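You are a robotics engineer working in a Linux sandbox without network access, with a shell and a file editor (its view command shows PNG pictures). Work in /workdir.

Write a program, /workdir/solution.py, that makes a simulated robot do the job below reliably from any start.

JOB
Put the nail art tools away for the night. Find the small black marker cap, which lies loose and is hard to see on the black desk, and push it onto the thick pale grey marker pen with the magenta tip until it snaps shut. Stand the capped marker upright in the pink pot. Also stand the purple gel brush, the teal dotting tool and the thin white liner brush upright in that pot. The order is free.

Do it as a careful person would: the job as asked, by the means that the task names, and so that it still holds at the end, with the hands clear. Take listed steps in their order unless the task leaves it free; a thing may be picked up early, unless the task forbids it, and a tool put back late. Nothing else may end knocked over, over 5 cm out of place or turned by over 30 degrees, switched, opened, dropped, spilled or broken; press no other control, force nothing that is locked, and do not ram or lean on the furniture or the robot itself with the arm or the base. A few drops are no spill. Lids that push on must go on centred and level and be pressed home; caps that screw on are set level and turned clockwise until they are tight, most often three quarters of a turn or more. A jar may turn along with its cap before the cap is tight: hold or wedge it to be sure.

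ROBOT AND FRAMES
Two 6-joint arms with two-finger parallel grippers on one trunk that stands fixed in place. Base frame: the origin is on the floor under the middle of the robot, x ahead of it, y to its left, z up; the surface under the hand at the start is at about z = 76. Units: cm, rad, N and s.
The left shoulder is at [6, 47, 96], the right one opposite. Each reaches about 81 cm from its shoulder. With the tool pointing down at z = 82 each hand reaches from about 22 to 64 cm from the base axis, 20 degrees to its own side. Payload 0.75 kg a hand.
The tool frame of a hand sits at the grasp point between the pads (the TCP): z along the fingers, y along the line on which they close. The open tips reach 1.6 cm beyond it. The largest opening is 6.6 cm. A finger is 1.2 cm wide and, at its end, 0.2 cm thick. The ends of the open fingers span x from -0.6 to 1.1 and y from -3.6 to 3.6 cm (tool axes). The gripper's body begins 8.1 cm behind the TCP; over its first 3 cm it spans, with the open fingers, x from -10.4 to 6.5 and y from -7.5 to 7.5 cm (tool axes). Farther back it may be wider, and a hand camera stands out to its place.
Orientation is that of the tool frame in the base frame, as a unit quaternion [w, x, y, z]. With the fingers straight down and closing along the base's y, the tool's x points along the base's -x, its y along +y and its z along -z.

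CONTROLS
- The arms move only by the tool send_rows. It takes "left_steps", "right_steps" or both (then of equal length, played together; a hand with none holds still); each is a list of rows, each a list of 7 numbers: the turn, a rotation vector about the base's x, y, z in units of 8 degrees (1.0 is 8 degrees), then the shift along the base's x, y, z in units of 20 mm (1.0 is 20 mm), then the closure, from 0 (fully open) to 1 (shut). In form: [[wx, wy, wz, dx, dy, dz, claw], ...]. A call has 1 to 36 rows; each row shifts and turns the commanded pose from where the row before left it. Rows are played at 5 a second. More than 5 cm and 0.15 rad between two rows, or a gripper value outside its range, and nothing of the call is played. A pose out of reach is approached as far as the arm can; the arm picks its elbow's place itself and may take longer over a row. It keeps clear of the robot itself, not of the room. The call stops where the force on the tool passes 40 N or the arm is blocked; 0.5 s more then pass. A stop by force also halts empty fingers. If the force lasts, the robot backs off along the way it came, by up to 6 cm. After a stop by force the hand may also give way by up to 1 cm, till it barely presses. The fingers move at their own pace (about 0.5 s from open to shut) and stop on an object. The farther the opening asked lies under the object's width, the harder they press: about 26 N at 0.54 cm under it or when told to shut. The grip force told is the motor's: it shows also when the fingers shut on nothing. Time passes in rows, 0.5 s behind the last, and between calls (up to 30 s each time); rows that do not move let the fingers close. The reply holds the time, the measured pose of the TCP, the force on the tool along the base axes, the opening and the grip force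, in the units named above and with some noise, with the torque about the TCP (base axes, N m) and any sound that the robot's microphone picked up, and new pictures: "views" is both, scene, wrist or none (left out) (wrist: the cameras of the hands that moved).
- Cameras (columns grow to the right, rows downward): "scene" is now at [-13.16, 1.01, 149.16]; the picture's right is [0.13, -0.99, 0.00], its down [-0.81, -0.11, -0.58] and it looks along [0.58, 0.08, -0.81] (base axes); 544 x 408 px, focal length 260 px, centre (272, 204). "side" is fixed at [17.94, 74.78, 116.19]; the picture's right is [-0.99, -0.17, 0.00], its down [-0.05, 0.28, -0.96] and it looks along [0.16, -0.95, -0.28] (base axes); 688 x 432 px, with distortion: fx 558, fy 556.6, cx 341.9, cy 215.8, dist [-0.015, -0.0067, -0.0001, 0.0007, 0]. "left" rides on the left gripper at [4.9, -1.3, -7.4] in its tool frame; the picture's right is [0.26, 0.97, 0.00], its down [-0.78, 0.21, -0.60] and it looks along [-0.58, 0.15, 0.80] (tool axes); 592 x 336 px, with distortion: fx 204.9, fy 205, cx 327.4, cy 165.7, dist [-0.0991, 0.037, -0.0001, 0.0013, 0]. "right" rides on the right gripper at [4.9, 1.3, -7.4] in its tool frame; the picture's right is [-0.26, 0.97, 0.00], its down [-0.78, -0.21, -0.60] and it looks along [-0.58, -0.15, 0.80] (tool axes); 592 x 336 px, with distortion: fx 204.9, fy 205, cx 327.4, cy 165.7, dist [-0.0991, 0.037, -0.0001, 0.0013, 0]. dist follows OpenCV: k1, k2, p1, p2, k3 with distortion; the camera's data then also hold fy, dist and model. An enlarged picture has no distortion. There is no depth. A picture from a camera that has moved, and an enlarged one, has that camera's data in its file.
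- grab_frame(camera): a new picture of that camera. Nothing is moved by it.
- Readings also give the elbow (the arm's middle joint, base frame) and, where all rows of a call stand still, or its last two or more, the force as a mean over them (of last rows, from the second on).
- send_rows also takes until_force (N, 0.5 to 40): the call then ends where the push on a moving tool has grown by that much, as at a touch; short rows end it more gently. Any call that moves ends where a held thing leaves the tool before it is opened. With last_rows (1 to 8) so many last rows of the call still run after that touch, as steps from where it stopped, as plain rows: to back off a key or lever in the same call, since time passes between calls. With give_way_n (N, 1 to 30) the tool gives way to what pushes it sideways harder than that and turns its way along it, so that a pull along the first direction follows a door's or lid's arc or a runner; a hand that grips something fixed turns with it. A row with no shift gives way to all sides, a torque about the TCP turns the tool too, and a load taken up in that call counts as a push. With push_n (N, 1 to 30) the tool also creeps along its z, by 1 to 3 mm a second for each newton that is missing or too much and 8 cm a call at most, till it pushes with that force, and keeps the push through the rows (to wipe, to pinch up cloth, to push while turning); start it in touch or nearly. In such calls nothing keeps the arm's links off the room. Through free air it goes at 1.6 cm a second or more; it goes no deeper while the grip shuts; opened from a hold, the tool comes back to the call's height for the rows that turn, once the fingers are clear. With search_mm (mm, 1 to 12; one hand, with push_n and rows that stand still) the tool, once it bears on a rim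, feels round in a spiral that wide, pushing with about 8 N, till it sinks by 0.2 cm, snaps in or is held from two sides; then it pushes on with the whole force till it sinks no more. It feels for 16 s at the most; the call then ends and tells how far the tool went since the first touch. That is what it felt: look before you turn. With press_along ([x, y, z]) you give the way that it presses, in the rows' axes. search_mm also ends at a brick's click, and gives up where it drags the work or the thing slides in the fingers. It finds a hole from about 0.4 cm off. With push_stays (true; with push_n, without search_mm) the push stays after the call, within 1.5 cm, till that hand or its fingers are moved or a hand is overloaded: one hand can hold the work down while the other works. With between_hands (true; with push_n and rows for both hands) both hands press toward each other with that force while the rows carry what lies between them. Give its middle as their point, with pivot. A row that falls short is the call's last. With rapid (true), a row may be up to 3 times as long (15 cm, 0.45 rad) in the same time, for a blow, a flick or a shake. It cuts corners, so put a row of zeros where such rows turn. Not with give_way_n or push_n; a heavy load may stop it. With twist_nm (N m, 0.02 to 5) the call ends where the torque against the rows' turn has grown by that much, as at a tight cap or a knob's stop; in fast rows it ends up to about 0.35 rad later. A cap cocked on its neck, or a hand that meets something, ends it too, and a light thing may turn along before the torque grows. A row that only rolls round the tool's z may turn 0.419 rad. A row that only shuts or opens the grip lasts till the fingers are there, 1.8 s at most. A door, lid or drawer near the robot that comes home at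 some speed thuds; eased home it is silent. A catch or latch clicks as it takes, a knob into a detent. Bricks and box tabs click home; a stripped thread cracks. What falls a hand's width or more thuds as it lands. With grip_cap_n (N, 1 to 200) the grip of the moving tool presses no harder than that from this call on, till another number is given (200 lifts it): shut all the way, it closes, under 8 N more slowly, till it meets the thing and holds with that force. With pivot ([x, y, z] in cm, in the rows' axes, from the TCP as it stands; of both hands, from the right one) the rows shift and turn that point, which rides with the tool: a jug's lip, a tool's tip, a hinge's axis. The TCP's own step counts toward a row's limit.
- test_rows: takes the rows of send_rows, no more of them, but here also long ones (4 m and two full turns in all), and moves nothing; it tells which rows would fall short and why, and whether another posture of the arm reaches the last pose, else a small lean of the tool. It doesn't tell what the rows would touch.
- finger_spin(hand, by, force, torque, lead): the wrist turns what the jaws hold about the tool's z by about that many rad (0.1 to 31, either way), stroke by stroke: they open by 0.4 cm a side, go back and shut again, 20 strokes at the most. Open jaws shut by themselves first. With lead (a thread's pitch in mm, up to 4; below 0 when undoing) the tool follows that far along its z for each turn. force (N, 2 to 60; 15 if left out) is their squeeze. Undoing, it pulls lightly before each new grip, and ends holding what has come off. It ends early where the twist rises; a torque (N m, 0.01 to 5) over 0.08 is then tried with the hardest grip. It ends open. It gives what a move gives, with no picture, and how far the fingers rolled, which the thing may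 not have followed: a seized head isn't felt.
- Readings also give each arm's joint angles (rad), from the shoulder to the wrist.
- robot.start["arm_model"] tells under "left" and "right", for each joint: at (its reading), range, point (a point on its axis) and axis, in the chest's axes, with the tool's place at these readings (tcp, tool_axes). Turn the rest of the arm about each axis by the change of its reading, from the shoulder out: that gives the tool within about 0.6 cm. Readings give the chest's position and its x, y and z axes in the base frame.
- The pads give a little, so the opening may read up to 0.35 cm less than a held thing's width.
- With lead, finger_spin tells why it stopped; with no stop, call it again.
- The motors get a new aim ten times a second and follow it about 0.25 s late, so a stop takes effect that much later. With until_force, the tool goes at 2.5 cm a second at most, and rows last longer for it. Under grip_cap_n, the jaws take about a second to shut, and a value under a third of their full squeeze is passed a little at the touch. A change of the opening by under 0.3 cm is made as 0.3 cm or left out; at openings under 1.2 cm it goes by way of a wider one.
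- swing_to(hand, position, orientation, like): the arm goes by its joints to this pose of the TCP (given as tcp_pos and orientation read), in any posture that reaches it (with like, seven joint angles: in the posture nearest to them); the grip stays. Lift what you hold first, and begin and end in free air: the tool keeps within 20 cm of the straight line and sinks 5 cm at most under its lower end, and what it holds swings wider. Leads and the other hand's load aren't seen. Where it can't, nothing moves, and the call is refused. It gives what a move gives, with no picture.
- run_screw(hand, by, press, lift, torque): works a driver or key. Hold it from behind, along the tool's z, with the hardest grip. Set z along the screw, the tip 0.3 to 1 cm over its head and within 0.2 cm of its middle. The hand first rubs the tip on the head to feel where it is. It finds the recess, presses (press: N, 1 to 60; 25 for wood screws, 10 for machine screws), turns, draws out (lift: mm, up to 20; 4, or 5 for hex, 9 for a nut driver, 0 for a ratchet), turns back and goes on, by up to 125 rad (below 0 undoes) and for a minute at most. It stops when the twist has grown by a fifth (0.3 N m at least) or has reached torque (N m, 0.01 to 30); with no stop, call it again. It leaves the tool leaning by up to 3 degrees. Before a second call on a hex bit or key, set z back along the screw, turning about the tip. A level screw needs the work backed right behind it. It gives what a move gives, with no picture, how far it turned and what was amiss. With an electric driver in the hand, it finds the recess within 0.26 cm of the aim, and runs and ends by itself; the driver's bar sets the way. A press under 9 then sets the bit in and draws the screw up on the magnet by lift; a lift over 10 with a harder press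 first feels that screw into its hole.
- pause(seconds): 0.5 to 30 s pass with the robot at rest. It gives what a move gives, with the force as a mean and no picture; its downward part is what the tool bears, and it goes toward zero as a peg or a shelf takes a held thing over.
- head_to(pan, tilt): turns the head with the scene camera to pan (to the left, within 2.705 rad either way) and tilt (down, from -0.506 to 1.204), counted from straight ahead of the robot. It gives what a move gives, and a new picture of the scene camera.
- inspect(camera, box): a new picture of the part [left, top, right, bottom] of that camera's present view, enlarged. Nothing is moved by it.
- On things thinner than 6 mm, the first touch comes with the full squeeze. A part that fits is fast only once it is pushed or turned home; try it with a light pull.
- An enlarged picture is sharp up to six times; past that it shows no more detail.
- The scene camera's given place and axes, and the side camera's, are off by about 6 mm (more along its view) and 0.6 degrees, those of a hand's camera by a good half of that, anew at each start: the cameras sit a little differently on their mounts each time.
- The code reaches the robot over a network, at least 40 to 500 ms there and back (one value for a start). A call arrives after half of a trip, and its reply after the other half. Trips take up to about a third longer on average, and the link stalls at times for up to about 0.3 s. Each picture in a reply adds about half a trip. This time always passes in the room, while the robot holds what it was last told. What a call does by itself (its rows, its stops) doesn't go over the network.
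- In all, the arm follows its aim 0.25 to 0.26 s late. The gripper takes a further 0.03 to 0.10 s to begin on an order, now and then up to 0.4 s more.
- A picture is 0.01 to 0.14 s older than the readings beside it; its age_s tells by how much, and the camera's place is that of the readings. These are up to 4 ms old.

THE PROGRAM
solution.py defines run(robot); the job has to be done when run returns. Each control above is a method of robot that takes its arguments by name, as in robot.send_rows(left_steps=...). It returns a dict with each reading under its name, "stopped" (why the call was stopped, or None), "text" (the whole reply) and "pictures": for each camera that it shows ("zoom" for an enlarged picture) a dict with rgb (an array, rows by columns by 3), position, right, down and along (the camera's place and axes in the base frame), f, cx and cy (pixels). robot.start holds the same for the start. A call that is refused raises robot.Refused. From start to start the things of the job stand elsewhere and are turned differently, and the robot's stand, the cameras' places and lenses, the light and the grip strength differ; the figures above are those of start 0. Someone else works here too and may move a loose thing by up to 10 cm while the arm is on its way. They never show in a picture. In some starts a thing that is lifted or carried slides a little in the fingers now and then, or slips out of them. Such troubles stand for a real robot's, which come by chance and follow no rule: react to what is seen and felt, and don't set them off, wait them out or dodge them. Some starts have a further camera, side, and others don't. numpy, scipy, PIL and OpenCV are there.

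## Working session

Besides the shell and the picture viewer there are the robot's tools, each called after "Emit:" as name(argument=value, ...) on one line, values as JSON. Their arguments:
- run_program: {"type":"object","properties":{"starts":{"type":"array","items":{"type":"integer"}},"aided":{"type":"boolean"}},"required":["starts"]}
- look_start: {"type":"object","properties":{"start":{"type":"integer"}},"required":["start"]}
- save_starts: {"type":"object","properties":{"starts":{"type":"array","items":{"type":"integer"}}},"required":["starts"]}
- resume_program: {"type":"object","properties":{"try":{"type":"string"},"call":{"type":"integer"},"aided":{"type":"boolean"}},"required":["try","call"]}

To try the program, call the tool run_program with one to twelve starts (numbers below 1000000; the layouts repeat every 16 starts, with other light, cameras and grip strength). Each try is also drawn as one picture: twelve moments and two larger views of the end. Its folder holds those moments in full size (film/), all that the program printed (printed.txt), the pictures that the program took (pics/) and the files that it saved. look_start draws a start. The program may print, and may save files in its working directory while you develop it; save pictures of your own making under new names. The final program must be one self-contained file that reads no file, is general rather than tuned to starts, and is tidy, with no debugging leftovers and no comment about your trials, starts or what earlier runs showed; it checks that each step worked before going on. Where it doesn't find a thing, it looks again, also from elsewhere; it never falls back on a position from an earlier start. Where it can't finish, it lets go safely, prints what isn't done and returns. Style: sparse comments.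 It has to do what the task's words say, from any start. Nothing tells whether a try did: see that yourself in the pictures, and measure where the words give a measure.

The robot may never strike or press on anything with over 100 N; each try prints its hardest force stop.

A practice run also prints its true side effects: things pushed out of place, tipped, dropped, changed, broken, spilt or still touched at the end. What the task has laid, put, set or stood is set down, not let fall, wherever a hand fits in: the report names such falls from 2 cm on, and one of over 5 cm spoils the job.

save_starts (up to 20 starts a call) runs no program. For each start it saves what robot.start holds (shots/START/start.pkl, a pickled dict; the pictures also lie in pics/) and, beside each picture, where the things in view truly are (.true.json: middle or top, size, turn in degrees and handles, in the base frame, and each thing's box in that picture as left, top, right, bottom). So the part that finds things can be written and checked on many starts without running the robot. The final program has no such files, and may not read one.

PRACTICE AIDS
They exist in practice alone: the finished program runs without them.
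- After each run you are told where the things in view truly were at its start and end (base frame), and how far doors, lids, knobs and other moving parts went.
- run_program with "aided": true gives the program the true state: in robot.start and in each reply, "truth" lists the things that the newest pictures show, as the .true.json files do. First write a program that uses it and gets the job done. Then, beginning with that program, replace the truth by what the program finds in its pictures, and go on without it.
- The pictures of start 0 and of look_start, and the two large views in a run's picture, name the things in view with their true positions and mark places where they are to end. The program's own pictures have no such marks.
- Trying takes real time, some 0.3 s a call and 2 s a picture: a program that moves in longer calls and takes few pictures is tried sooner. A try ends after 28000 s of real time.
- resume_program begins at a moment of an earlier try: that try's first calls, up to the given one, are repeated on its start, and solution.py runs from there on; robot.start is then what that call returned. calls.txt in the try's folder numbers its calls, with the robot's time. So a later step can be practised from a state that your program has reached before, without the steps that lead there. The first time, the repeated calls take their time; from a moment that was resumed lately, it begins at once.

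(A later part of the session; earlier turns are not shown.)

```bash
cd /workdir && ls -la && wc -l dev/*.py && cat dev/p1_core.py dev/p2_vision.py
```

```text
total 108
drwxr-xr-x  9 agent agent  4096 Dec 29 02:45 .
drwxr-xr-x 22 root  root   4096 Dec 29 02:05 ..
drwxr-xr-x  2 agent agent  4096 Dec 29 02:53 __pycache__
-rwxr-xr-x  1 agent agent   167 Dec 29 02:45 build.sh
drwxr-xr-x  2 agent agent  4096 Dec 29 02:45 dev
-rw-r--r--  1 agent agent   758 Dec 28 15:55 mont.py
drwxr-xr-x  2 agent agent  4096 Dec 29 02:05 pics
drwxr-xr-x 29 agent agent  4096 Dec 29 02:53 runs
drwxr-xr-x 18 agent agent  4096 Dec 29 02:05 shots
-rw-r--r--  1 agent agent 58314 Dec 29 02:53 solution.py
drwxr-xr-x  3 agent agent  4096 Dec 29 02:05 start0
drwxr-xr-x  2 agent agent  4096 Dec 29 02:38 v
   95 dev/base0.py
   76 dev/debug.py
   25 dev/exp2.py
   24 dev/exp3.py
   56 dev/exp4.py
   20 dev/fitm.py
  112 dev/mock.py
   26 dev/mock0.py
   79 dev/p1_core.py
  427 dev/p2_vision.py
  175 dev/p3_arm.py
   48 dev/p4_cal.py
  179 dev/p5_rig.py
   82 dev/p6_find.py
  145 dev/p7_job.py
   65 dev/pnp.py
   16 dev/probe.py
   50 dev/t_cal.py
   24 dev/t_cap.py
   29 dev/t_detect.py
 1753 total
"""Cap the marker and stand it, with the three thin nail art tools, in the pink pot.

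Lengths are in cm, angles in rad, poses are (position, rotation matrix) in the base frame.
"""
import functools
import itertools

import cv2
import numpy as np
from scipy import ndimage
from scipy.optimize import least_squares
from scipy.spatial.transform import Rotation

DESK = 76.0
DESK_AREA = ((20.0, 64.0), (-42.0, 42.0))
X, Y, Z = np.eye(3)
SIDES = ('left', 'right')


class Trouble(Exception):
    """A step did not work out."""


# ---------------------------------------------------------------- geometry

def norm(v):
    return np.linalg.norm(v, axis=-1)


def unit(v):
    v = np.asarray(v, float)
    return v / np.maximum(norm(v), 1e-9)[..., None]


def dot(a, b):
    return (a * b).sum(-1)


def turn(vector):
    return Rotation.from_rotvec(vector).as_matrix()


def turn_between(a, b):
    return Rotation.from_matrix(b @ a.T).as_rotvec()


def about_z(a):
    c, s = np.cos(a), np.sin(a)
    return np.array([[c, -s, 0], [s, c, 0], [0, 0, 1.0]])


def about_y(a):
    c, s = np.cos(a), np.sin(a)
    return np.array([[c, 0, s], [0, 1.0, 0], [-s, 0, c]])


def heading(a):
    return np.stack([np.cos(a), np.sin(a), np.zeros_like(a, float)], -1)


def bearing(v):
    return np.arctan2(v[..., 1], v[..., 0])


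def frame(z, x):
    """Rotation with the given z axis and its x axis as near to x as can be."""
    z = unit(z)
    y = unit(np.cross(z, x))
    return np.stack([np.cross(y, z), y, z], 1)


def grid(*axes):
    return np.stack(np.meshgrid(*axes, indexing='ij'), -1).reshape(-1, len(axes))


def span(low, high, step):
    return np.linspace(low, high, max(2, int(round((high - low) / step)) + 1))


# ---------------------------------------------------------------- things

class Thing:
    """A solid of revolution: radius over the distance from its base, and where it was last seen."""

    def __init__(self, name, colour, profile, length=None, tip=None):
        self.name, self.colour, self.tip = name, colour, tip
        self.profile = np.array(profile, float)
        self.body = self.profile[-1, 0]
        self.length = length or self.body
        self.radius = self.profile[:, 1].max()
        self.is_rod = self.length > 10
        self.base = self.axis = None
        self.state = 'lost'

    @property
    def pose(self):
        return self.base, self.axis

    @pose.setter
    def pose(self, pose):
        self.base, self.axis = pose

    def at(self, s):
        return self.base + np.multiply.outer(s, self.axis)

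    def beads(self, pose=None):
        """Spheres (x, y, z, radius) that stand for it where clearances are reckoned."""
        base, axis = pose or self.pose
        if self.radius > 2:
            ring = heading(np.arange(20) * np.pi / 10) * (self.radius - 0.2)
            points = np.concatenate([base + ring + Z * h for h in span(0.3, self.length - 0.25, 1.2)])
            return np.c_[points, np.full(len(points), 0.25)]
        s = span(0.3, self.length - 0.2, 0.6)
        return np.c_[base + np.outer(s, axis), np.interp(s, *self.profile.T, right=0.6 if self.tip == 'black' else 0.3)]

    def lying(self, x):
        """Poses on the desk from the middle's x, y and the heading."""
        axis = heading(x[..., 2])
        return x * [1, 1, 0] + Z * (DESK + self.radius) - axis * self.body / 2, axis

    def standing(self, x):
        base = x[..., :1] * X + x[..., 1:2] * Y + Z * DESK
        return base, base * 0 + Z

    def on_desk(self):
        """The way it rests on the desk, and the numbers that say where."""
        if abs(self.axis[2]) > 0.7:
            return self.standing, self.base[:2]
        return self.lying, np.r_[self.at(self.body / 2)[:2], bearing(self.axis)]


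def make_things():
    handle = [(0, 0.2), (1.2, 0.4), (10.5, 0.4)]
    return {thing.name: thing for thing in (
        Thing('marker', 'white', [(0, 0.38), (0.3, 0.56), (10.1, 0.58)], 11.8, 'magenta'),
        Thing('gel brush', 'purple', handle, 14.2, 'tan'),
        Thing('dotting tool', 'teal', handle, 14.5),
        Thing('liner brush', 'white', handle, 14.6, 'tan'),
        Thing('cap', 'black', [(0, 0.61), (0.8, 0.61), (1.65, 0.47), (2.2, 0.3)]),
        Thing('pot', 'pink', [(0, 3.05), (7.5, 3.3)]))}


POT_FLOOR, POT_MOUTH = 0.7, 2.9
FULL_OPENING = 6.6
FINGERTIP = np.array([0.36, 0, 1.6])
FINGERTIP_HALF_WIDTH = 0.51
GRIPPER_BODY = [[(-2.2, 2.2), (-7.7, 7.7), (-10.5, -7.6)], [(-3.6, 3.6), (-4.5, 4.5), (-10.5, -7.6)],
                [(-11.6, -3), (-2.5, 2.5), (-15.2, -9.8)], [(-3.8, 3), (-3, 3), (-23, -10)],
                [(2, 6.7), (-3.2, 3.2), (-11, -7.2)]]


def finger_section(side, opening, z):
    depth = FINGERTIP[2] - z
    xs = FINGERTIP[0] - FINGERTIP_HALF_WIDTH - 0.4 * min(depth, 6.5), FINGERTIP[0] + FINGERTIP_HALF_WIDTH + 0.235 * depth
    ys = opening / 2 + 0.078 * depth, opening / 2 + 0.19 + 0.47 * min(depth, 6.5)
    return grid(xs, side * np.array(ys), [z])


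@functools.cache
def hand_shape(opening):
    """The gripper as convex parts of eight corners each in the tool frame: ten of the fingers, then the body."""
    levels = (1.6, 0.6, -0.6, -2.2, -4.6, -7.6)
    fingers = [np.r_[finger_section(side, opening, a), finger_section(side, opening, b)]
               for a, b in zip(levels, levels[1:]) for side in (-1, 1)]
    return np.array(fingers + [grid(*box) for box in GRIPPER_BODY])


# ---------------------------------------------------------------- pictures

HUES = {'purple': (283, 24, 0.42), 'teal': (183, 32, 0.45), 'magenta': (320, 22, 0.5),
        'tan': (32, 18, 0.45), 'pink': (338, 36, 0.17)}


class View:
    """An undistorted picture, placed by the present calibration of the camera that took it."""

    def __init__(self, picture, camera, blocks=(), pot=None):
        self.rgb = picture['rgb'].astype(np.float32) * camera.balance
        self.f, self.centre = picture['f'], np.array([picture['cx'], picture['cy']])
        self.camera, self.reading, self.pot, self.maps = camera, camera.reading(picture), pot, {}
        self.place()
        self.depth = np.full(self.rgb.shape[:2], 1e3, np.float32)
        for corners in sorted(blocks, key=lambda corners: -norm(corners.mean(0) - self.eye)):
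            if ((corners - self.eye) @ self.axes[:, 2]).min() > 1:
                distance = norm(corners.mean(0) - self.eye)
                hull = cv2.convexHull(self.project(corners).astype(np.int32))
                cv2.fillConvexPoly(self.depth, hull, distance)
                cv2.polylines(self.depth, [hull], True, distance, int(2 * self.f * camera.doubt / distance) + 1)

    def place(self):
        self.eye, self.axes = self.camera.placed(self.reading)

    def project(self, points):
        local = (points - self.eye) @ self.axes
        return self.centre + self.f * local[..., :2] / np.maximum(local[..., 2:], 0.5)

    def scale(self, point):
        """Pixels to the centimetre at a point."""
        return self.f / max((point - self.eye) @ self.axes[:, 2], 0.5)

    def signal(self, colour):
        """A map that is higher on things of this colour than around them."""
        if colour not in self.maps:
            rgb = cv2.GaussianBlur(self.rgb, (0, 0), 0.8)
            high, low = rgb.max(2), rgb.min(2)
            if colour == 'black':
                value = -2.5 * np.log(ndimage.grey_opening(rgb.mean(2), 5) + 8)
            elif colour == 'white':
                value = np.log(np.maximum(2 * low - high, 0) + 25)
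            else:
                hue, width, saturation = HUES[colour]
                off = (cv2.cvtColor(rgb, cv2.COLOR_RGB2HSV)[..., 0] - hue + 180) % 360 - 180
                value = np.minimum((high - low) / (high + 45) / saturation, 1) * np.clip(2 - 1.5 * abs(off) / width, 0, 1)
                value *= np.clip((high - 25) / 45, 0, 1)
            self.maps[colour] = value.astype(np.float32)
        return self.maps[colour]

    def sample(self, colour, pixels):
        return ndimage.map_coordinates(self.signal(colour), np.moveaxis(pixels[..., ::-1] - 0.5, -1, 0), order=1, mode='nearest')

    def value(self, colour, points):
        return self.sample(colour, self.project(points))

    def shows(self, points, colour=None):
        """Which points are in the picture and not behind a hand or the pot. Black is lost in front of a hand too."""
        ray = points - self.eye
        at = np.moveaxis(self.project(points)[..., ::-1] - 0.5, -1, 0)
        seen = ndimage.map_coordinates(self.depth, at, order=0) > (500 if colour == 'black' else norm(ray))
        if self.pot is not None and colour != 'pink':
            flat, offset = ray[..., :2], (self.pot.base - self.eye)[:2]
            square = dot(flat, flat) + 1e-9
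            middle = flat @ offset / square
            half = middle ** 2 - (offset @ offset - self.pot.radius ** 2) / square
            for t in (middle - np.sqrt(abs(half)), middle + np.sqrt(abs(half))):
                seen &= (half < 0) | (t < 0) | (t > 1) | (self.eye[2] + t * ray[..., 2] > DESK + self.pot.length)
        return seen


def white_balance(rgb):
    """Gains that make the mostly grey room of a wide picture neutral."""
    rgb = cv2.blur(rgb.astype(np.float32), (5, 5)).reshape(-1, 3)
    rgb = rgb[(rgb.mean(1) > 25) & (rgb.max(1) < 235)]
    if len(rgb) < 500:
        return np.ones(3, np.float32)
    return np.clip(1 / np.median(rgb / rgb.mean(1, keepdims=True), 0), 0.75, 1.3).astype(np.float32)


# ---------------------------------------------------------------- finding things

def rod_score(view, rod, base, axis):
    """How well each pose puts the rod on a bar of its colour and width, with the right tip: (sum, weight)."""
    base, axis = base[:, None], axis[:, None]
    side = unit(np.cross(axis, base + axis * 5 - view.eye))

    def value(colour, s, across=0.0):
        return view.value(colour, base + axis * np.array(s)[:, None] + side * across)

    def bar(colour, s, inner, outer):
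        inside = np.minimum(value(colour, s, inner), value(colour, s, -inner))
        return inside - np.maximum(value(colour, s, outer), value(colour, s, -outer))

    r, end = rod.radius, rod.body
    along = list(np.linspace(1.2, end - 0.5, 9))
    parts = [(along, bar(rod.colour, along, r - 0.2, r + 0.22)),
             ([-0.3], value(rod.colour, [0.4]) - value(rod.colour, [-0.45]))]
    if rod.name != 'marker':
        parts.append(([end + 0.9, end + 1.9], 1.5 * bar('white', [end + 0.9, end + 1.9], 0.05, 0.55)))
        if rod.colour != 'white':
            parts.append(([end + 0.3], value(rod.colour, [end - 0.5]) - value(rod.colour, [end + 0.5])))
        if rod.tip:
            parts.append(([13.5, 13.9], 2 * bar(rod.tip, [13.5, 13.9], 0, 0.5)))
    elif rod.tip == 'magenta':
        neck = end + np.linspace(0.3, 0.9, 5)
        parts.append((neck, 1.5 * bar(rod.tip, neck, 0.1, 0.8)))
    else:
        parts.append(([end + 0.3], value('white', [end - 0.5]) - value('white', [end + 0.5])))
        parts.append(([end + 0.8, end + 1.5], bar('black', [end + 0.8, end + 1.5], 0.2, 0.8)))
    stations = np.concatenate([s for s, _ in parts])
    seen = view.shows(base + axis * stations[:, None])
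    scores = np.clip(np.concatenate([v for _, v in parts], 1), -0.2, 0.55) / 0.55
    return (scores * seen).sum(1), seen.sum(1)


def blob_score(view, thing, base, axis):
    """How well each pose puts the outline of a squat thing on an edge of its colour: (sum, weight).

    The flat top of the standing cap is as light as the desk, so there the outline follows its near rim.
    """
    s, r = thing.profile.T
    step = max(0.09, 1.6 / view.scale(base[0])) * (2 if thing.radius > 2 else 1)
    sight = unit(base - view.eye)[:, None]
    side = unit(np.cross(axis[:, None], sight) + 1e-6)
    rise = np.cross(sight, side)
    slant, depth = dot(axis[:, None], rise)[..., None], dot(axis[:, None], sight)[..., None]
    u, v = heading(np.r_[np.arange(16) * np.pi / 8, 0, 0, 0, np.pi, np.pi, np.pi]).T[:2, None, :, None]
    width = np.hypot(u, v * depth) + 1e-6
    ring = (s * slant * v + r * width).argmax(2)[..., None]
    level = s[ring]
    level[:, 16:, 0] = np.tile([0.25, 0.45, 0.7], 2) * thing.body
    radius = np.interp(level, s, r)
    notch = np.where((thing.name == 'cap') & (level == thing.body) & (axis[:, None, 2:] > 0.7), -1, 1)
    edge = base[:, None] + level * axis[:, None] + radius * notch * (u * side + v * depth ** 2 * rise) / width
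    out = (u * side + v * rise) * step
    core = base[:, None] + axis[:, None] * thing.body * np.array([[0.25], [0.45], [0.65]])
    inner = np.minimum(view.value(thing.colour, edge - out), view.value(thing.colour, core).min(1, keepdims=True) + 0.15)
    seen = view.shows(edge + out, thing.colour)
    scores = np.clip(inner - view.value(thing.colour, edge + out), -0.3, 0.4) / 0.4
    return (scores * seen).sum(1), seen.sum(1)


def match(thing, views, poses):
    """Score of each pose, 1 at best; poses that are mostly hidden score low."""
    base, axis = np.broadcast_arrays(*(np.atleast_2d(p) for p in poses))
    scorer = rod_score if thing.is_rod else blob_score
    total, weight = np.sum([scorer(view, thing, base, axis) for view in views], 0)
    return total / np.maximum(weight + len(views) ** 0.5, (9 if thing.is_rod else 17) * len(views) ** 0.5)


def climb(score, start, spread, rounds=6, count=90):
    """Random search with a shrinking spread for the best score near a start."""
    rng = np.random.default_rng(0)
    best, spread = np.array(start, float), np.array(spread, float)
    for k in range(rounds):
        trials = best + rng.normal(size=(count, len(best))) * spread * 0.62 ** k
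        trials[0] = best
        scores = score(trials)
        best = trials[scores.argmax()]
    return best, scores.max()


def search(thing, views, family, trials, spread, keep=4):
    """The best distinct poses of a family, as (score, numbers), the best first."""
    def score(x):
        return match(thing, views, family(x))

    if not len(trials):
        return []
    scores = np.concatenate([score(part) for part in np.array_split(trials, len(trials) // 4000 + 1)])
    found = []
    for _ in range(keep):
        start = trials[scores.argmax()]
        x, value = climb(score, start, spread)
        found.append((value, x))
        scores[norm((trials - start) / spread) < 6] = -9
    return sorted(found, key=lambda item: -item[0])


def desk_trials(thing, views, centre, reach, lying):
    """Poses worth trying on the desk around a centre: those at the spots that look most like the thing."""
    step = 0.2 if thing.length < 3 else 0.3
    xs, ys = (span(max(c - reach, low), min(c + reach, high), step) for c, (low, high) in zip(centre, DESK_AREA))
    points = grid(xs, ys, [DESK + (thing.radius if lying else thing.body * 0.35)])
    ring = (heading(np.arange(12) * np.pi / 6)[:, :2] * (thing.radius * 1.3 + 0.6) / step).round().astype(int)
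    total, count = 0, 0.5
    for view in views:
        seen = view.shows(points, thing.colour).reshape(len(xs), -1)
        value = ndimage.uniform_filter(view.value(thing.colour, points).reshape(seen.shape), 3 if step < 0.3 else 1)
        rises = [np.clip(value - np.roll(value, shift, (0, 1)), -0.5, 0.4) * np.roll(seen, shift, (0, 1)) for shift in ring]
        total, count = total + np.mean(rises, 0) * seen, count + seen
    contrast = (total / count).ravel()
    peaks = ndimage.maximum_filter(total / count, 3).ravel() - contrast < 0.04
    best = np.argsort(-contrast * peaks)[:400]
    points = points[best[contrast[best] > 0.03], :2]
    if not lying:
        return points
    angles = np.arange(0, 2 * np.pi, np.pi / (45 if thing.is_rod else 8))
    return np.c_[np.repeat(points, len(angles), 0), np.tile(angles, len(points))]


# ---------------------------------------------------------------- measuring things

def outline(view, thing, pose, count=44):
    """Points on the silhouette as (distance along the axis, offset from it), and their image normals."""
    base, axis = pose
    spokes = heading(np.arange(32) * np.pi / 16) @ frame(axis, view.eye - base + 1e-4).T
    s = np.repeat(thing.profile[:, 0], 32)
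    offsets = np.concatenate([spokes * r for r in thing.profile[:, 1]])
    pixels = view.project(base + np.outer(s, axis) + offsets)
    hull = cv2.convexHull(pixels.astype(np.float32), returnPoints=False)[:, 0]
    after = np.roll(hull, -1)
    sides = pixels[after] - pixels[hull]
    weights = norm(sides) + 0.25 * norm(sides).mean()
    run = (np.arange(count) + 0.5) / count * weights.sum()
    k = np.searchsorted(np.cumsum(weights), run)
    t = 1 - (np.cumsum(weights)[k] - run) / weights[k]
    s = s[hull[k]] * (1 - t) + s[after[k]] * t
    offsets = offsets[hull[k]] * (1 - t[:, None]) + offsets[after[k]] * t[:, None]
    normals = unit(sides[k, ::-1] * [1, -1])
    return s, offsets, normals * np.sign(dot(normals, pixels[hull[k]] - pixels[hull].mean(0)))[:, None]


def find_edges(view, colour, pixels, normals, reach):
    """Where the signal falls most along each normal, and which of these edges are clear."""
    steps = np.arange(-np.ceil(reach) - 3, np.ceil(reach) + 3.1, 0.5)
    lines = pixels[:, None] + steps[:, None] * normals[:, None]
    along = normals[:, None, ::-1] * [1, -1]
    profile = np.mean([view.sample(colour, lines + along * d) for d in (-1.5, 0, 1.5)], 0)
    fall = -ndimage.gaussian_filter1d(profile, 2, axis=1, order=1, mode='nearest') * 7
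    k = (fall * (1 - 0.4 * (steps / steps[-1]) ** 2))[:, 4:-4].argmax(1) + 4
    rows = np.arange(len(k))
    before, peak, after = fall[rows, k - 1], fall[rows, k], fall[rows, k + 1]
    shift = steps[k] + 0.5 * np.clip((after - before) / np.maximum(4 * peak - 2 * before - 2 * after, 1e-6), -1, 1)
    return pixels + shift[:, None] * normals, (peak > 0.12) & (k > 4) & (k < len(steps) - 5)


class Edges:
    """Edges of one thing as measured in one view."""

    def __init__(self, view, thing, pose, reach):
        self.view, self.thing = view, thing
        base, axis = pose
        middle = base + axis * thing.body / 2
        reach = max(reach * view.scale(middle), 1.5)
        self.noise = 0.5 + 0.015 * view.scale(middle)
        s, offsets, normals = outline(view, thing, pose)
        groups = [(thing.colour, s, offsets, normals)]
        if thing.is_rod:
            keep = s < thing.body - 0.15
            groups = [(thing.colour, s[keep], offsets[keep], normals[keep])] + self.tip_edges(pose)
        elif thing.name == 'cap' and axis[2] > 0.7 and view.eye[2] > base[2] + thing.body:
            offsets[s > thing.body - 1e-3] *= -1
        parts = []
        for colour, s, offsets, normals in groups:
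            points = base + np.outer(s, axis) + offsets
            found, clear = find_edges(view, colour, view.project(points), normals, reach)
            outward = normals @ view.axes[:, :2].T * 3 / view.scale(middle)
            shown = view.shows(points, colour) & view.shows(points + outward, colour)
            parts.append((s, offsets, normals, found, clear & shown, shown))
        s, offsets, normals, found, clear, shown = (np.concatenate(p) for p in zip(*parts))
        self.s, self.offsets, self.normals, self.pixels = s[clear], offsets[clear], normals[clear], found[clear]
        self.expected = shown.sum()

    def tip_edges(self, pose):
        """The seam at the end of a rod's body and the flanks of the marker's neck."""
        (base, axis), thing, view = pose, self.thing, self.view
        seam = base + axis * thing.body
        facing, side, _ = frame(axis, view.eye - seam).T
        forward = unit(view.project(seam + axis * 0.1) - view.project(seam))
        fan = np.array([-0.45, -0.15, 0.15, 0.45])[:, None]
        arc, at_seam = facing * np.cos(fan) + side * np.sin(fan), np.full(4, thing.body)
        if thing.tip != 'magenta':
            plain = thing.colour == 'white' and thing.tip == 'tan'
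            return [] if plain else [(thing.colour, at_seam, arc * thing.radius, np.tile(forward, (4, 1)))]
        hidden = (view.eye - seam) @ axis < 0
        across = forward[::-1] * [1, -1]
        across *= np.sign(across @ (view.project(seam + side * 0.1) - view.project(seam)))
        signs = np.array([1, -1] * 3)[:, None]
        s, r = np.repeat([0.35, 0.6, 1.5], 2), np.repeat([0.46, 0.46, 0.09], 2)[:, None]
        return [('magenta', at_seam, arc * (0.6 if hidden else 0.46), np.tile(-forward, (4, 1))),
                ('magenta', thing.body + s, signs * side * r, signs * across)]

    def misfit(self, pose):
        points = pose[0] + np.outer(self.s, pose[1]) + self.offsets
        return dot(self.view.project(points) - self.pixels, self.normals) / self.noise

    def agreeing(self, pose):
        return int((abs(self.misfit(pose)) < 2.5).sum())


def soften(misfit):
    """Residuals whose squares make a cost that all but ignores outliers."""
    return np.sign(misfit) * 1.5 * np.sqrt(np.log1p((misfit / 1.5) ** 2))


def fit(thing, views, family, start, spread, reaches=(0.25, 0.12, 0.07)):
    """Refine a pose of a family on the edges in the views: its numbers, and the share of edges that agree."""
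    start, spread = np.array(start, float), np.array(spread, float)
    z = np.zeros(len(start))
    for reach in reaches:
        edges = [Edges(view, thing, family(start + z * spread), reach) for view in views]

        def residuals(z):
            pose = family(start + z * spread)
            return np.concatenate([soften(e.misfit(pose) * min(1, 0.1 / reach)) for e in edges] + [z])

        z = least_squares(residuals, z, max_nfev=20).x
    x = start + z * spread
    return x, sum(e.agreeing(family(x)) for e in edges) / (sum(e.expected for e in edges) + 3)


def spot(thing, views, centre, reach):
    """Search the desk around a centre for a thing: (score, pose) of the likeliest places, the best first.

    One view cannot tell a standing cap from a lying one, so then it is taken to rest as it did.
    """
    postures, found = [thing.is_rod], []
    if thing.name == 'cap':
        postures = [False, True] if len(views) > 1 or thing.base is None else [thing.axis[2] < 0.7]
    for lying in postures:
        family = thing.lying if lying else thing.standing
        spread = np.array([0.3, 0.3, 0.5 / thing.length] if lying else [0.15 * thing.radius + 0.1] * 2)
        handicap = 0.06 if lying and not thing.is_rod else 0
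        trials = desk_trials(thing, views, centre, reach, lying)
        found += [(score - handicap, family(x)) for score, x in search(thing, views, family, trials, spread)]
    return sorted(found, key=lambda item: -item[0])


def measure(thing, views, doubt=0.4):
    """Refine where a thing rests on the desk; tell whether the views bear it out."""
    family, x = thing.on_desk()
    x, share = fit(thing, views, family, x, np.array([doubt, doubt, 0.8 * doubt / thing.length])[:len(x)])
    if share > 0.45:
        thing.pose = family(x)
    return share > 0.45
```

```bash
cd /workdir && cat dev/p3_arm.py dev/p4_cal.py
```

```text
# ---------------------------------------------------------------- the robot's geometry and its errors

def camera_pose(picture):
    axes = np.stack([picture['right'], picture['down'], picture['along']], 1)
    return np.array(picture['position'], float), Rotation.from_matrix(axes).as_matrix()


def read_pose(reply, side):
    w, x, y, z = reply[side + '_orientation']
    return np.array(reply[side + '_tcp_pos'], float), Rotation.from_quat([x, y, z, w]).as_matrix()


class Head:
    """The scene camera, kept still. Its error is a shift and a turn in its own axes."""

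    name, SPREAD = 'scene', np.array([0.5, 0.5, 0.8, 0.01, 0.01, 0.01])

    def __init__(self, picture):
        self.lens, self.balance = picture, white_balance(picture['rgb'])
        self.error, self.doubt = np.zeros(len(self.SPREAD)), 0.3
        self.q = camera_pose(picture)

    def reading(self, picture):
        return camera_pose(picture)

    def placed(self, reading):
        position, axes = reading
        return position + axes @ self.error[:3], axes @ turn(self.error[3:])


class Arm:
    """An arm with its gripper and camera. Its error holds the joints' offsets, a shift and a lean of the
    shoulder, and a shift and a turn of the camera's mount."""

    UPPER, FORE, HAND, BEND = 30.585, 30.0, 19.97, 0.19595
    SPREAD = np.array([0.04] * 6 + [0.6] * 3 + [0.006] * 2 + [0.3] * 3 + [0.006] * 3)
    LOW = np.array([-0.8, -1.5, 0.8, -2.7, 0.33, -2.93])
    HIGH = np.array([2.2, 1.12, 2.8, 2.7, 2.1, 2.93])
    BAND = np.array([3, 14, 5, 4, 5, 5]) * 1e-3

    def __init__(self, name, start):
        self.name, self.mirror = name, -1 if name == 'left' else 1
        self.shoulder = np.array([6.0, -47.0 * self.mirror, 96.0])
        self.error, self.doubt = np.zeros(len(self.SPREAD)), 0.6
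        self.lens = start['pictures'][name]
        self.balance = white_balance(self.lens['rgb'])
        (position, rotation), (eye, axes) = read_pose(start, name), camera_pose(self.lens)
        self.mount = rotation.T @ (eye - position), rotation.T @ axes
        self.read(start)
        self.aim, self.play, self.claw = self.q, np.zeros(6), 0.0
        self.load = self.hold = None
        self.home = self.inverse(np.array([30, -34 * self.mirror, 102]), frame(-Z, -X))

    def read(self, reply):
        self.q = self.inverse(*read_pose(reply, self.name))
        self.opening = reply[self.name + '_gripper_width']
        self.force = np.array(reply[self.name + '_contact_force'])

    def chain(self, q):
        """Elbow, wrist and tool rotation for joint angles."""
        waist = about_z(self.mirror * q[0])
        elbow = self.shoulder + waist @ about_y(q[1] + self.BEND)[:, 2] * self.UPPER
        forearm = waist @ about_y(q[1] + q[2])
        rotation = forearm @ about_z(self.mirror * q[3]) @ about_y(q[4]) @ about_z(self.mirror * q[5])
        return elbow, elbow + forearm[:, 2] * self.FORE, rotation

    def forward(self, q):
        _, wrist, rotation = self.chain(q)
        return wrist + rotation[:, 2] * self.HAND, rotation

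    def inverse(self, position, rotation):
        wrist = position - rotation[:, 2] * self.HAND - self.shoulder
        cosine = (wrist @ wrist - self.UPPER ** 2 - self.FORE ** 2) / (2 * self.UPPER * self.FORE)
        bend = np.arccos(np.clip(cosine, -1, 1))
        lift = np.arctan2(norm(wrist[:2]), wrist[2]) - np.arctan2(self.FORE * np.sin(bend), self.UPPER + self.FORE * cosine)
        m = (about_z(bearing(wrist)) @ about_y(lift + bend)).T @ rotation
        return np.array([self.mirror * bearing(wrist), lift - self.BEND, bend + self.BEND, self.mirror * bearing(m[:, 2]),
                         np.arccos(np.clip(m[2, 2], -1, 1)), self.mirror * np.arctan2(m[2, 1], -m[2, 0])])

    def lean(self):
        x, y = self.error[9:11]
        return about_y(y) @ np.roll(about_y(x), -1, (0, 1))

    def pose(self, q=None):
        """Where the tool truly is at these joint readings, or now."""
        position, rotation = self.forward((self.q if q is None else q) + self.error[:6])
        lean = self.lean()
        return self.shoulder + self.error[6:9] + lean @ (position - self.shoulder), lean @ rotation

    def joints(self, pose):
        """The joint readings at which the tool truly is at this pose."""
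        back = self.lean().T
        return self.inverse(self.shoulder + back @ (pose[0] - self.shoulder - self.error[6:9]), back @ pose[1]) - self.error[:6]

    def strain(self, q):
        """A cost that grows towards the ends of the joints' useful ranges and is infinite beyond them."""
        slack = np.minimum(q - self.LOW, self.HIGH - q)
        return np.exp(-slack / [0.15, 0.15, 0.25, 0.15, 0.15, 0.15]).sum() if slack.min() > 0 else np.inf

    def reading(self, picture):
        eye, axes = camera_pose(picture)
        rotation = axes @ self.mount[1].T
        return self.inverse(eye - rotation @ self.mount[0], rotation)

    def placed(self, q):
        position, rotation = self.pose(q)
        return position + rotation @ (self.mount[0] + self.error[11:14]), rotation @ turn(self.error[14:17]) @ self.mount[1]

    def parts(self, pose=None, opening=None):
        position, rotation = pose or self.pose()
        return position + hand_shape(round(self.opening if opening is None else opening, 1)) @ rotation.T

    def beads(self, pose=None, opening=None):
        """Spheres over the hand and along the forearm."""
        pose = pose or self.pose()
        parts = self.parts(pose, opening)
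        shares = grid(*[span(0, 1, 0.25)] * 3)[:, None]
        weights = np.prod(np.where(grid([0, 1], [0, 1], [0, 1]), shares, 1 - shares), 2)
        points = np.concatenate([parts[:10].reshape(-1, 3), (weights @ parts[10:]).reshape(-1, 3)])
        forearm = np.linspace(*self.chain(self.joints(pose))[:2], 12)
        return np.r_[np.c_[points, np.full(len(points), 0.2)], np.c_[forearm, np.full(12, 4.5)]]

    def carried(self, pose=None):
        """The pose of the load for a pose of the tool."""
        position, rotation = pose or self.pose()
        return position + rotation @ self.hold[0], rotation @ self.hold[1]

    def note_hold(self):
        self.hold = hold_of(self.pose(), self.load.pose)


def hold_of(tool, thing):
    """A thing's pose in the tool frame."""
    return (thing[0] - tool[0]) @ tool[1], thing[1] @ tool[1]


def tool_pose(hold, thing, azimuth):
    """The tool's pose that puts a held thing at a pose, with the fingers pointing along an azimuth."""
    across = Z if abs(hold[1][2]) < 0.7 else -X
    rotation = frame(thing[1], heading(azimuth)) @ frame(hold[1], across).T
    return thing[0] - rotation @ hold[0], rotation


def shifted(pose, shift):
    return pose[0] + shift, pose[1]


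def backed(pose, distance):
    return shifted(pose, -distance * pose[1][:, 2])


def headroom(points):
    """Height over what the hand's body must stay above: the desk, the robot's stand and the things all around."""
    x, y, z = points.T
    return (z - DESK - np.clip((x - 53) * 0.5, 0, 2) - np.clip((x - 62) * 4, 0, 30)
            - np.clip((abs(y) - 38) * 1.5, 0, 13) - np.clip((22 - x) * 3, 0, 9)).min()


def bead_gap(a, b):
    return (norm(a[:, None, :3] - b[:, :3]) - a[:, 3:] - b[:, 3]).min()


def hand_gap(pose, opening, beads):
    """Least distance from a hand to the spheres, or of its body to the room."""
    shape = hand_shape(round(opening, 1))
    local = (beads[:, :3] - pose[0]) @ pose[1]
    near = norm(local + 8 * Z) < 20
    outside = np.maximum(np.maximum(shape.min(1) - local[near, None], local[near, None] - shape.max(1)), 0)
    return min((norm(outside) - beads[near, 3:]).min(initial=6), headroom(pose[0] + shape[10:].reshape(-1, 3) @ pose[1].T))


def crowding(gap, least=0.25):
    return 3 * np.exp(-gap / 0.7) if gap > least else np.inf


# ---------------------------------------------------------------- calibration

def floating(thing):
    """Poses near those on the desk, with a free height and pitch besides."""
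    def family(x):
        base, axis = thing.lying(x[..., :3])
        return base + Z * (x[..., 3:4] - x[..., 4:5] * thing.body / 2), unit(axis + Z * x[..., 4:5])
    return family


def sight_rod(view, rod, doubt):
    """Edges of a lying rod in a view whose camera may be off by some centimetres, or None."""
    _, x = rod.on_desk()
    family = floating(rod)
    steps = span(-doubt, doubt, 0.3)
    trials = grid(span(-doubt, doubt, 0.6), steps, span(-0.06, 0.06, 0.2 / doubt) * doubt, [0], [0])
    trials[:, :2] = trials[:, :2] @ about_z(x[2])[:2, :2].T
    spread = np.array([0.4, 0.4, 0.04, 0.4 * doubt, 0.02 * doubt])
    score, x = search(rod, [view], family, trials + np.r_[x, 0, 0], spread, keep=2)[0]
    if score < 0.35:
        return None
    x, share = fit(rod, [view], family, x, spread)
    return Edges(view, rod, family(x), 0.08) if share > 0.4 else None


def adjust(sightings, blur=1.0):
    """Fit the errors of the cameras and the places of the things on the desk to all sightings together."""
    cameras = list({e.view.camera: None for e in sightings})
    views = list({e.view: None for e in sightings})
    places = {e.thing: e.thing.on_desk() for e in sightings}
    spreads = [c.SPREAD for c in cameras] + [np.array([3, 3, 0.3])[:len(x)] for _, x in places.values()]
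    cuts, spread = np.cumsum([len(s) for s in spreads])[:-1], np.concatenate(spreads)

    def residuals(z):
        parts = np.split(z * spread, cuts)
        for camera, error in zip(cameras, parts):
            camera.error = error
        for (thing, (family, x)), shift in zip(places.items(), parts[len(cameras):]):
            thing.pose = family(x + shift)
        for view in views:
            view.place()
        return np.concatenate([soften(e.misfit(e.thing.pose) / blur) for e in sightings] + [z])

    z = np.zeros(len(spread))
    z[:cuts[len(cameras) - 1]] = np.concatenate([c.error / c.SPREAD for c in cameras])
    residuals(least_squares(residuals, z, max_nfev=15, ftol=1e-4).x)
```

```bash
cd /workdir && cat dev/p5_rig.py dev/p6_find.py
```

```text
# ---------------------------------------------------------------- moving and looking

def row_poses(arm, aims, pace):
    """Tool poses along a line through joint space, as far apart as rows at this pace allow."""
    fine = np.concatenate([np.linspace(a, b, int(abs(b - a).max() / 0.008) + 2)[1:] for a, b in zip(aims, aims[1:])])
    kept, before = [arm.forward(aims[0])], None
    last = aims[0]
    for q in fine:
        pose = arm.forward(q)
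        cosine = (np.trace(pose[1] @ kept[-1][1].T) - 1) / 2
        if before and (norm(pose[0] - kept[-1][0]) > pace or cosine < np.cos(0.13) or abs(q - last).max() > 0.2):
            kept.append(before)
            last = q
        before = pose
    return kept + [before]


class Rig:
    """The robot and what is known of the things on the desk."""

    STILL = 0.0012

    def __init__(self, robot):
        self.robot = robot
        self.arms = [Arm(side, robot.start) for side in SIDES]
        self.head = None
        self.things = make_things()
        self.marker, self.cap, self.pot = (self.things[name] for name in ('marker', 'cap', 'pot'))
        self.rods = [thing for thing in self.things.values() if thing.is_rod]

    def other(self, arm):
        return self.arms[arm is self.arms[0]]

    def call(self, control, **arguments):
        reply = getattr(self.robot, control)(**arguments)
        for arm in self.arms:
            arm.read(reply)
        return reply

    def command(self, arm, aims, pace=3.0, rest=1, **options):
        """Move an arm's commanded pose through joint angles."""
        poses = row_poses(arm, [arm.aim, *aims], pace)
        rows = [np.r_[turn_between(a[1], b[1]) / np.radians(8), (b[0] - a[0]) / 2, arm.claw].tolist()
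                for a, b in zip(poses, poses[1:])] + [[0.0] * 6 + [arm.claw]] * rest
        arm.aim = aims[-1]
        for first in range(0, len(rows), 36):
            reply = self.call('send_rows', **{arm.name + '_steps': rows[first:first + 36]}, **options)
            if reply['stopped']:
                arm.aim, arm.play = arm.q, np.zeros(6)
                break
        self.check_loads()
        return reply

    def check_loads(self):
        for arm in self.arms:
            if arm.load:
                thing = arm.load
                thing.pose = arm.carried()
                if arm.opening < 0.25:
                    arm.load, thing.state = None, 'lost'
                    raise Trouble(f'the {thing.name} slipped out')

    def drive(self, arm, path, **options):
        """Send an arm along joint readings, each with the lead that the joints' friction takes up."""
        offset, last, aims = arm.aim - arm.q - arm.play * arm.BAND, arm.q, []
        for q in path:
            moves = abs(q - last) > self.STILL
            arm.play, last = np.where(moves, np.sign(q - last), arm.play), np.where(moves, q, last)
            aims.append(q + offset + arm.play * arm.BAND)
        return self.command(arm, aims, **options)

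    def settle(self, arm, pose, tolerance):
        """Correct an arm until its fingertips are within a tolerance of a pose; tell whether they are."""
        target = arm.joints(pose)
        for tries_left in range(8, -1, -1):
            position, rotation = arm.pose()
            miss = max(norm(position - pose[0]), 5 * norm(turn_between(rotation, pose[1])))
            if miss < tolerance or miss > 4 or not tries_left:
                return miss < tolerance + 0.3
            before, wanted = arm.q, target - arm.q
            self.drive(arm, [target])
            stuck = (abs(wanted) > self.STILL) & ((arm.q - before) * np.sign(wanted) < 0.4 * abs(wanted))
            arm.play = np.where(stuck, arm.play * 0.6, arm.play)

    def line(self, arm, pose):
        """Joint readings along the straight way to a pose."""
        position, rotation = arm.pose()
        swing = turn_between(rotation, pose[1])
        count = int(norm(pose[0] - position) / 1.5 + norm(swing) / 0.1) + 1
        path = [arm.joints((position + (pose[0] - position) * t, turn(swing * t) @ rotation))
                for t in np.arange(1, count + 1) / count]
        if abs(np.diff([arm.q] + path, axis=0)).max() > 0.6:
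            raise Trouble(f'the {arm.name} hand cannot go straight there')
        return path

    def slide(self, arm, pose, tolerance=None, pace=1.2):
        self.drive(arm, self.line(arm, pose), pace=pace)
        if tolerance and not self.settle(arm, pose, tolerance):
            raise Trouble(f'the {arm.name} hand is held up')

    def obstacles(self, arm=None, skip=()):
        """Spheres over the things that lie or stand about, and over the other arm and its load."""
        beads = [thing.beads() for thing in self.things.values() if thing.state in ('loose', 'potted') and thing not in skip]
        if arm:
            other = self.other(arm)
            beads += [other.beads()] + ([other.load.beads()] if other.load and other.load not in skip else [])
        return np.concatenate(beads + [[[0, 0, 0, 1.0]]])

    def room(self, arm, q, beads):
        """Least clearance of a hand, its forearm and its load at these joint readings."""
        pose = arm.pose(q)
        forearm = np.c_[np.linspace(*arm.chain(q)[:2], 4)[2:], [4.5, 4.5]]
        gaps = [hand_gap(pose, arm.opening, beads), bead_gap(forearm, beads), arm.parts(pose)[:2, :, 2].min() - DESK]
        if arm.load:
            load = arm.load.beads(arm.carried(pose))
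            gaps += [bead_gap(load, beads), headroom(load[:, :3])]
        return min(gaps)

    def route(self, arm, target):
        """Joint readings that lead to a target with room to spare, higher up where the direct way has none."""
        beads = self.obstacles(arm)
        first, last = self.room(arm, arm.q, beads), self.room(arm, target, beads)
        (start, _), (end, _) = poses = arm.pose(), arm.pose(target)
        ways = [[]]
        for rise, inward in itertools.product((5, 10, 16), (0, 7)):
            raised = [shifted(pose, Z * max(min(start[2], end[2]) + rise - pose[0][2], 1)
                              + unit((arm.shoulder - pose[0]) * [1, 1, 0]) * inward) for pose in poses]
            corners = [q for q in map(arm.joints, raised) if np.isfinite(arm.strain(q))]
            ways += [corners, corners[:1] + [arm.home] + corners[1:]]
        best = -np.inf, None
        for way in sorted(ways, key=lambda way: any(q is arm.home for q in way)):
            corners = [arm.q] + way + [target]
            spare = np.inf
            for q in np.concatenate([np.linspace(a, b, int(abs(b - a).max() / 0.09) + 3)[1:] for a, b in zip(corners, corners[1:])]):
                position = arm.pose(q)[0]
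                needed = min(3, first - 0.3 + 0.2 * abs(q - arm.q).max() / 0.09, last - 0.3 + 0.25 * norm(position - end))
                spare = min(spare, self.room(arm, q, beads) - needed)
                if spare < best[0]:
                    break
            best = max(best, (spare, corners[1:]), key=lambda item: item[0])
            if spare > 0:
                break
        if best[0] < -1.5:
            raise Trouble(f'the {arm.name} hand has no free way')
        return best[1]

    def travel(self, arm, pose, tolerance=0.5):
        self.drive(arm, self.route(arm, arm.joints(pose)))
        if tolerance and not self.settle(arm, pose, tolerance):
            raise Trouble(f'the {arm.name} hand did not get there')

    def park(self, arm):
        if abs(arm.q - arm.home).max() > 0.15:
            self.drive(arm, self.route(arm, arm.home))

    def grip(self, arm, opening):
        arm.claw = float(np.clip(1 - opening / FULL_OPENING, 0, 1))
        self.command(arm, [arm.aim], rest=3)

    def look(self, camera, points, margin):
        """An enlarged picture of the points and a margin around them."""
        eye, axes = camera.placed(camera.q)
        local = (np.atleast_2d(points) - eye) @ axes
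        depth, lens = np.maximum(local[:, 2:], 2), camera.lens
        rays = local[:, :2] / depth
        square, (k1, k2) = np.minimum(dot(rays, rays), 3)[:, None], lens.get('dist', (0, 0))[:2]
        pixels = [lens['cx'], lens['cy']] + lens['f'] * rays * (1 + k1 * square + k2 * square ** 2)
        full, pad = np.array(lens['rgb'].shape[1::-1]), margin * lens['f'] / depth
        low, high = np.clip((pixels - pad).min(0), 0, full), np.clip((pixels + pad).max(0), 0, full)
        size = full * max(((high - low) / full).max(), 1 / 6)
        corner = np.clip((low + high - size) / 2, 0, full - size)
        return self.picture(camera, np.r_[corner, corner + size])

    def picture(self, camera, box):
        picture = self.robot.inspect(camera=camera.name, box=[int(v) for v in box])['pictures']['zoom']
        blocks = np.concatenate([arm.parts()[:10 if arm is camera else None] for arm in self.arms])
        return View(picture, camera, blocks, self.pot if self.pot.state == 'loose' else None)


class Scout(Rig):
    """Calibrates the cameras and keeps track of the things."""

    LEAST_SCORE = 0.66

    def __init__(self, robot):
        super().__init__(robot)
        self.overviews = []

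    def survey(self):
        return self.look(self.head, grid((24, 60), (-36, 36), [DESK]), 0)

    def vacant(self, thing, pose):
        """Whether no other thing is known to be at that place."""
        middle = np.r_[pose[0] + pose[1] * thing.body / 2, 0][None]
        if thing is self.pot:
            return True
        inside = self.pot.state == 'loose' and norm((middle[0, :3] - self.pot.base)[:2]) < self.pot.radius
        return not inside and bead_gap(middle, self.obstacles(skip=[thing])) > 0.25

    def locate(self, thing, views, centre=(42, 0), reach=50):
        """Find and measure a thing on the desk in these views; tell whether it was there."""
        for score, pose in spot(thing, views, centre, reach)[:2]:
            if score > self.LEAST_SCORE and self.vacant(thing, pose):
                thing.pose, thing.state = pose, 'loose'
                measure(thing, views)
                return True
        return False

    def viewpoints(self, arm, target, count):
        """Joint readings, unlike each other, from which a hand's camera looks at a point."""
        rng, beads, options = np.random.default_rng(1), self.obstacles(arm), []
        for tilt, azimuth, roll, distance in rng.uniform([0, -np.pi, -np.pi, 21], [1.0, np.pi, np.pi, 30], (900, 4)):
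            sight = heading(azimuth) * np.sin(tilt) - Z * np.cos(tilt)
            rotation = frame(sight, heading(roll)) @ about_y(0.3)
            q = arm.joints((target - sight * distance - rotation @ arm.mount[0], rotation))
            if arm.strain(q) < 0.5 and self.room(arm, q, beads) > 4.5:
                options.append(q)
        options = np.array(options + [arm.home])
        chosen = [options[norm(options[:-1] - arm.q).argmin()]] if len(options) > 1 else []
        while 0 < len(chosen) < min(count, len(options) - 1):
            apart = norm((options[:-1, None] - chosen) * [3, 2, 2, 1.5, 2, 0.5]).min(1)
            chosen.append(options[apart.argmax()])
        return sorted(chosen, key=lambda q: -q[5])

    def wide_view(self, arm):
        height, width = arm.lens['rgb'].shape[:2]
        return self.picture(arm, np.array([0.185, 0, 0.895, 0.71]) * [width, height, width, height])

    def calibrate(self):
        """Work out the errors of both arms and all cameras from the rods as they lie."""
        for arm in self.arms:
            self.park(arm)
        self.head = Head(self.call('head_to', pan=0.0, tilt=0.93)['pictures']['scene'])
        view = self.survey()
        for thing in [self.pot] + self.rods:
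            self.locate(thing, [view])
        rods = [rod for rod in self.rods if rod.state == 'loose']
        if len(rods) < 2:
            raise Trouble('the tools were not found')
        views, sightings = [view], [Edges(view, rod, rod.pose, 0.1) for rod in rods]
        middle = np.mean([rod.at(rod.body / 2) for rod in rods], 0)
        for arm in self.arms:
            for k, q in enumerate(self.viewpoints(arm, middle - Y * arm.mirror * 3, 7)):
                self.drive(arm, self.route(arm, q), rest=3)
                views.append(self.wide_view(arm))
                sightings += filter(None, (sight_rod(views[-1], rod, 4.5 if k < 2 else 2) for rod in rods))
                if k < 3:
                    adjust(sightings, 20)
                    adjust(sightings, 4)
            self.park(arm)
            arm.doubt = 0.15
        adjust(sightings, 3)
        adjust([Edges(view, rod, rod.pose, 0.15) for view in views for rod in rods])
        self.overviews = views[1:]
        self.locate(self.pot, views)

    def find_cap(self):
        tiles = [self.look(self.head, (x, y, DESK), 0) for x in (33, 50) for y in (-14, 14)]
        self.cap.pose, self.cap.state = spot(self.cap, self.overviews + tiles, (42, 0), 50)[0][1], 'loose'
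```

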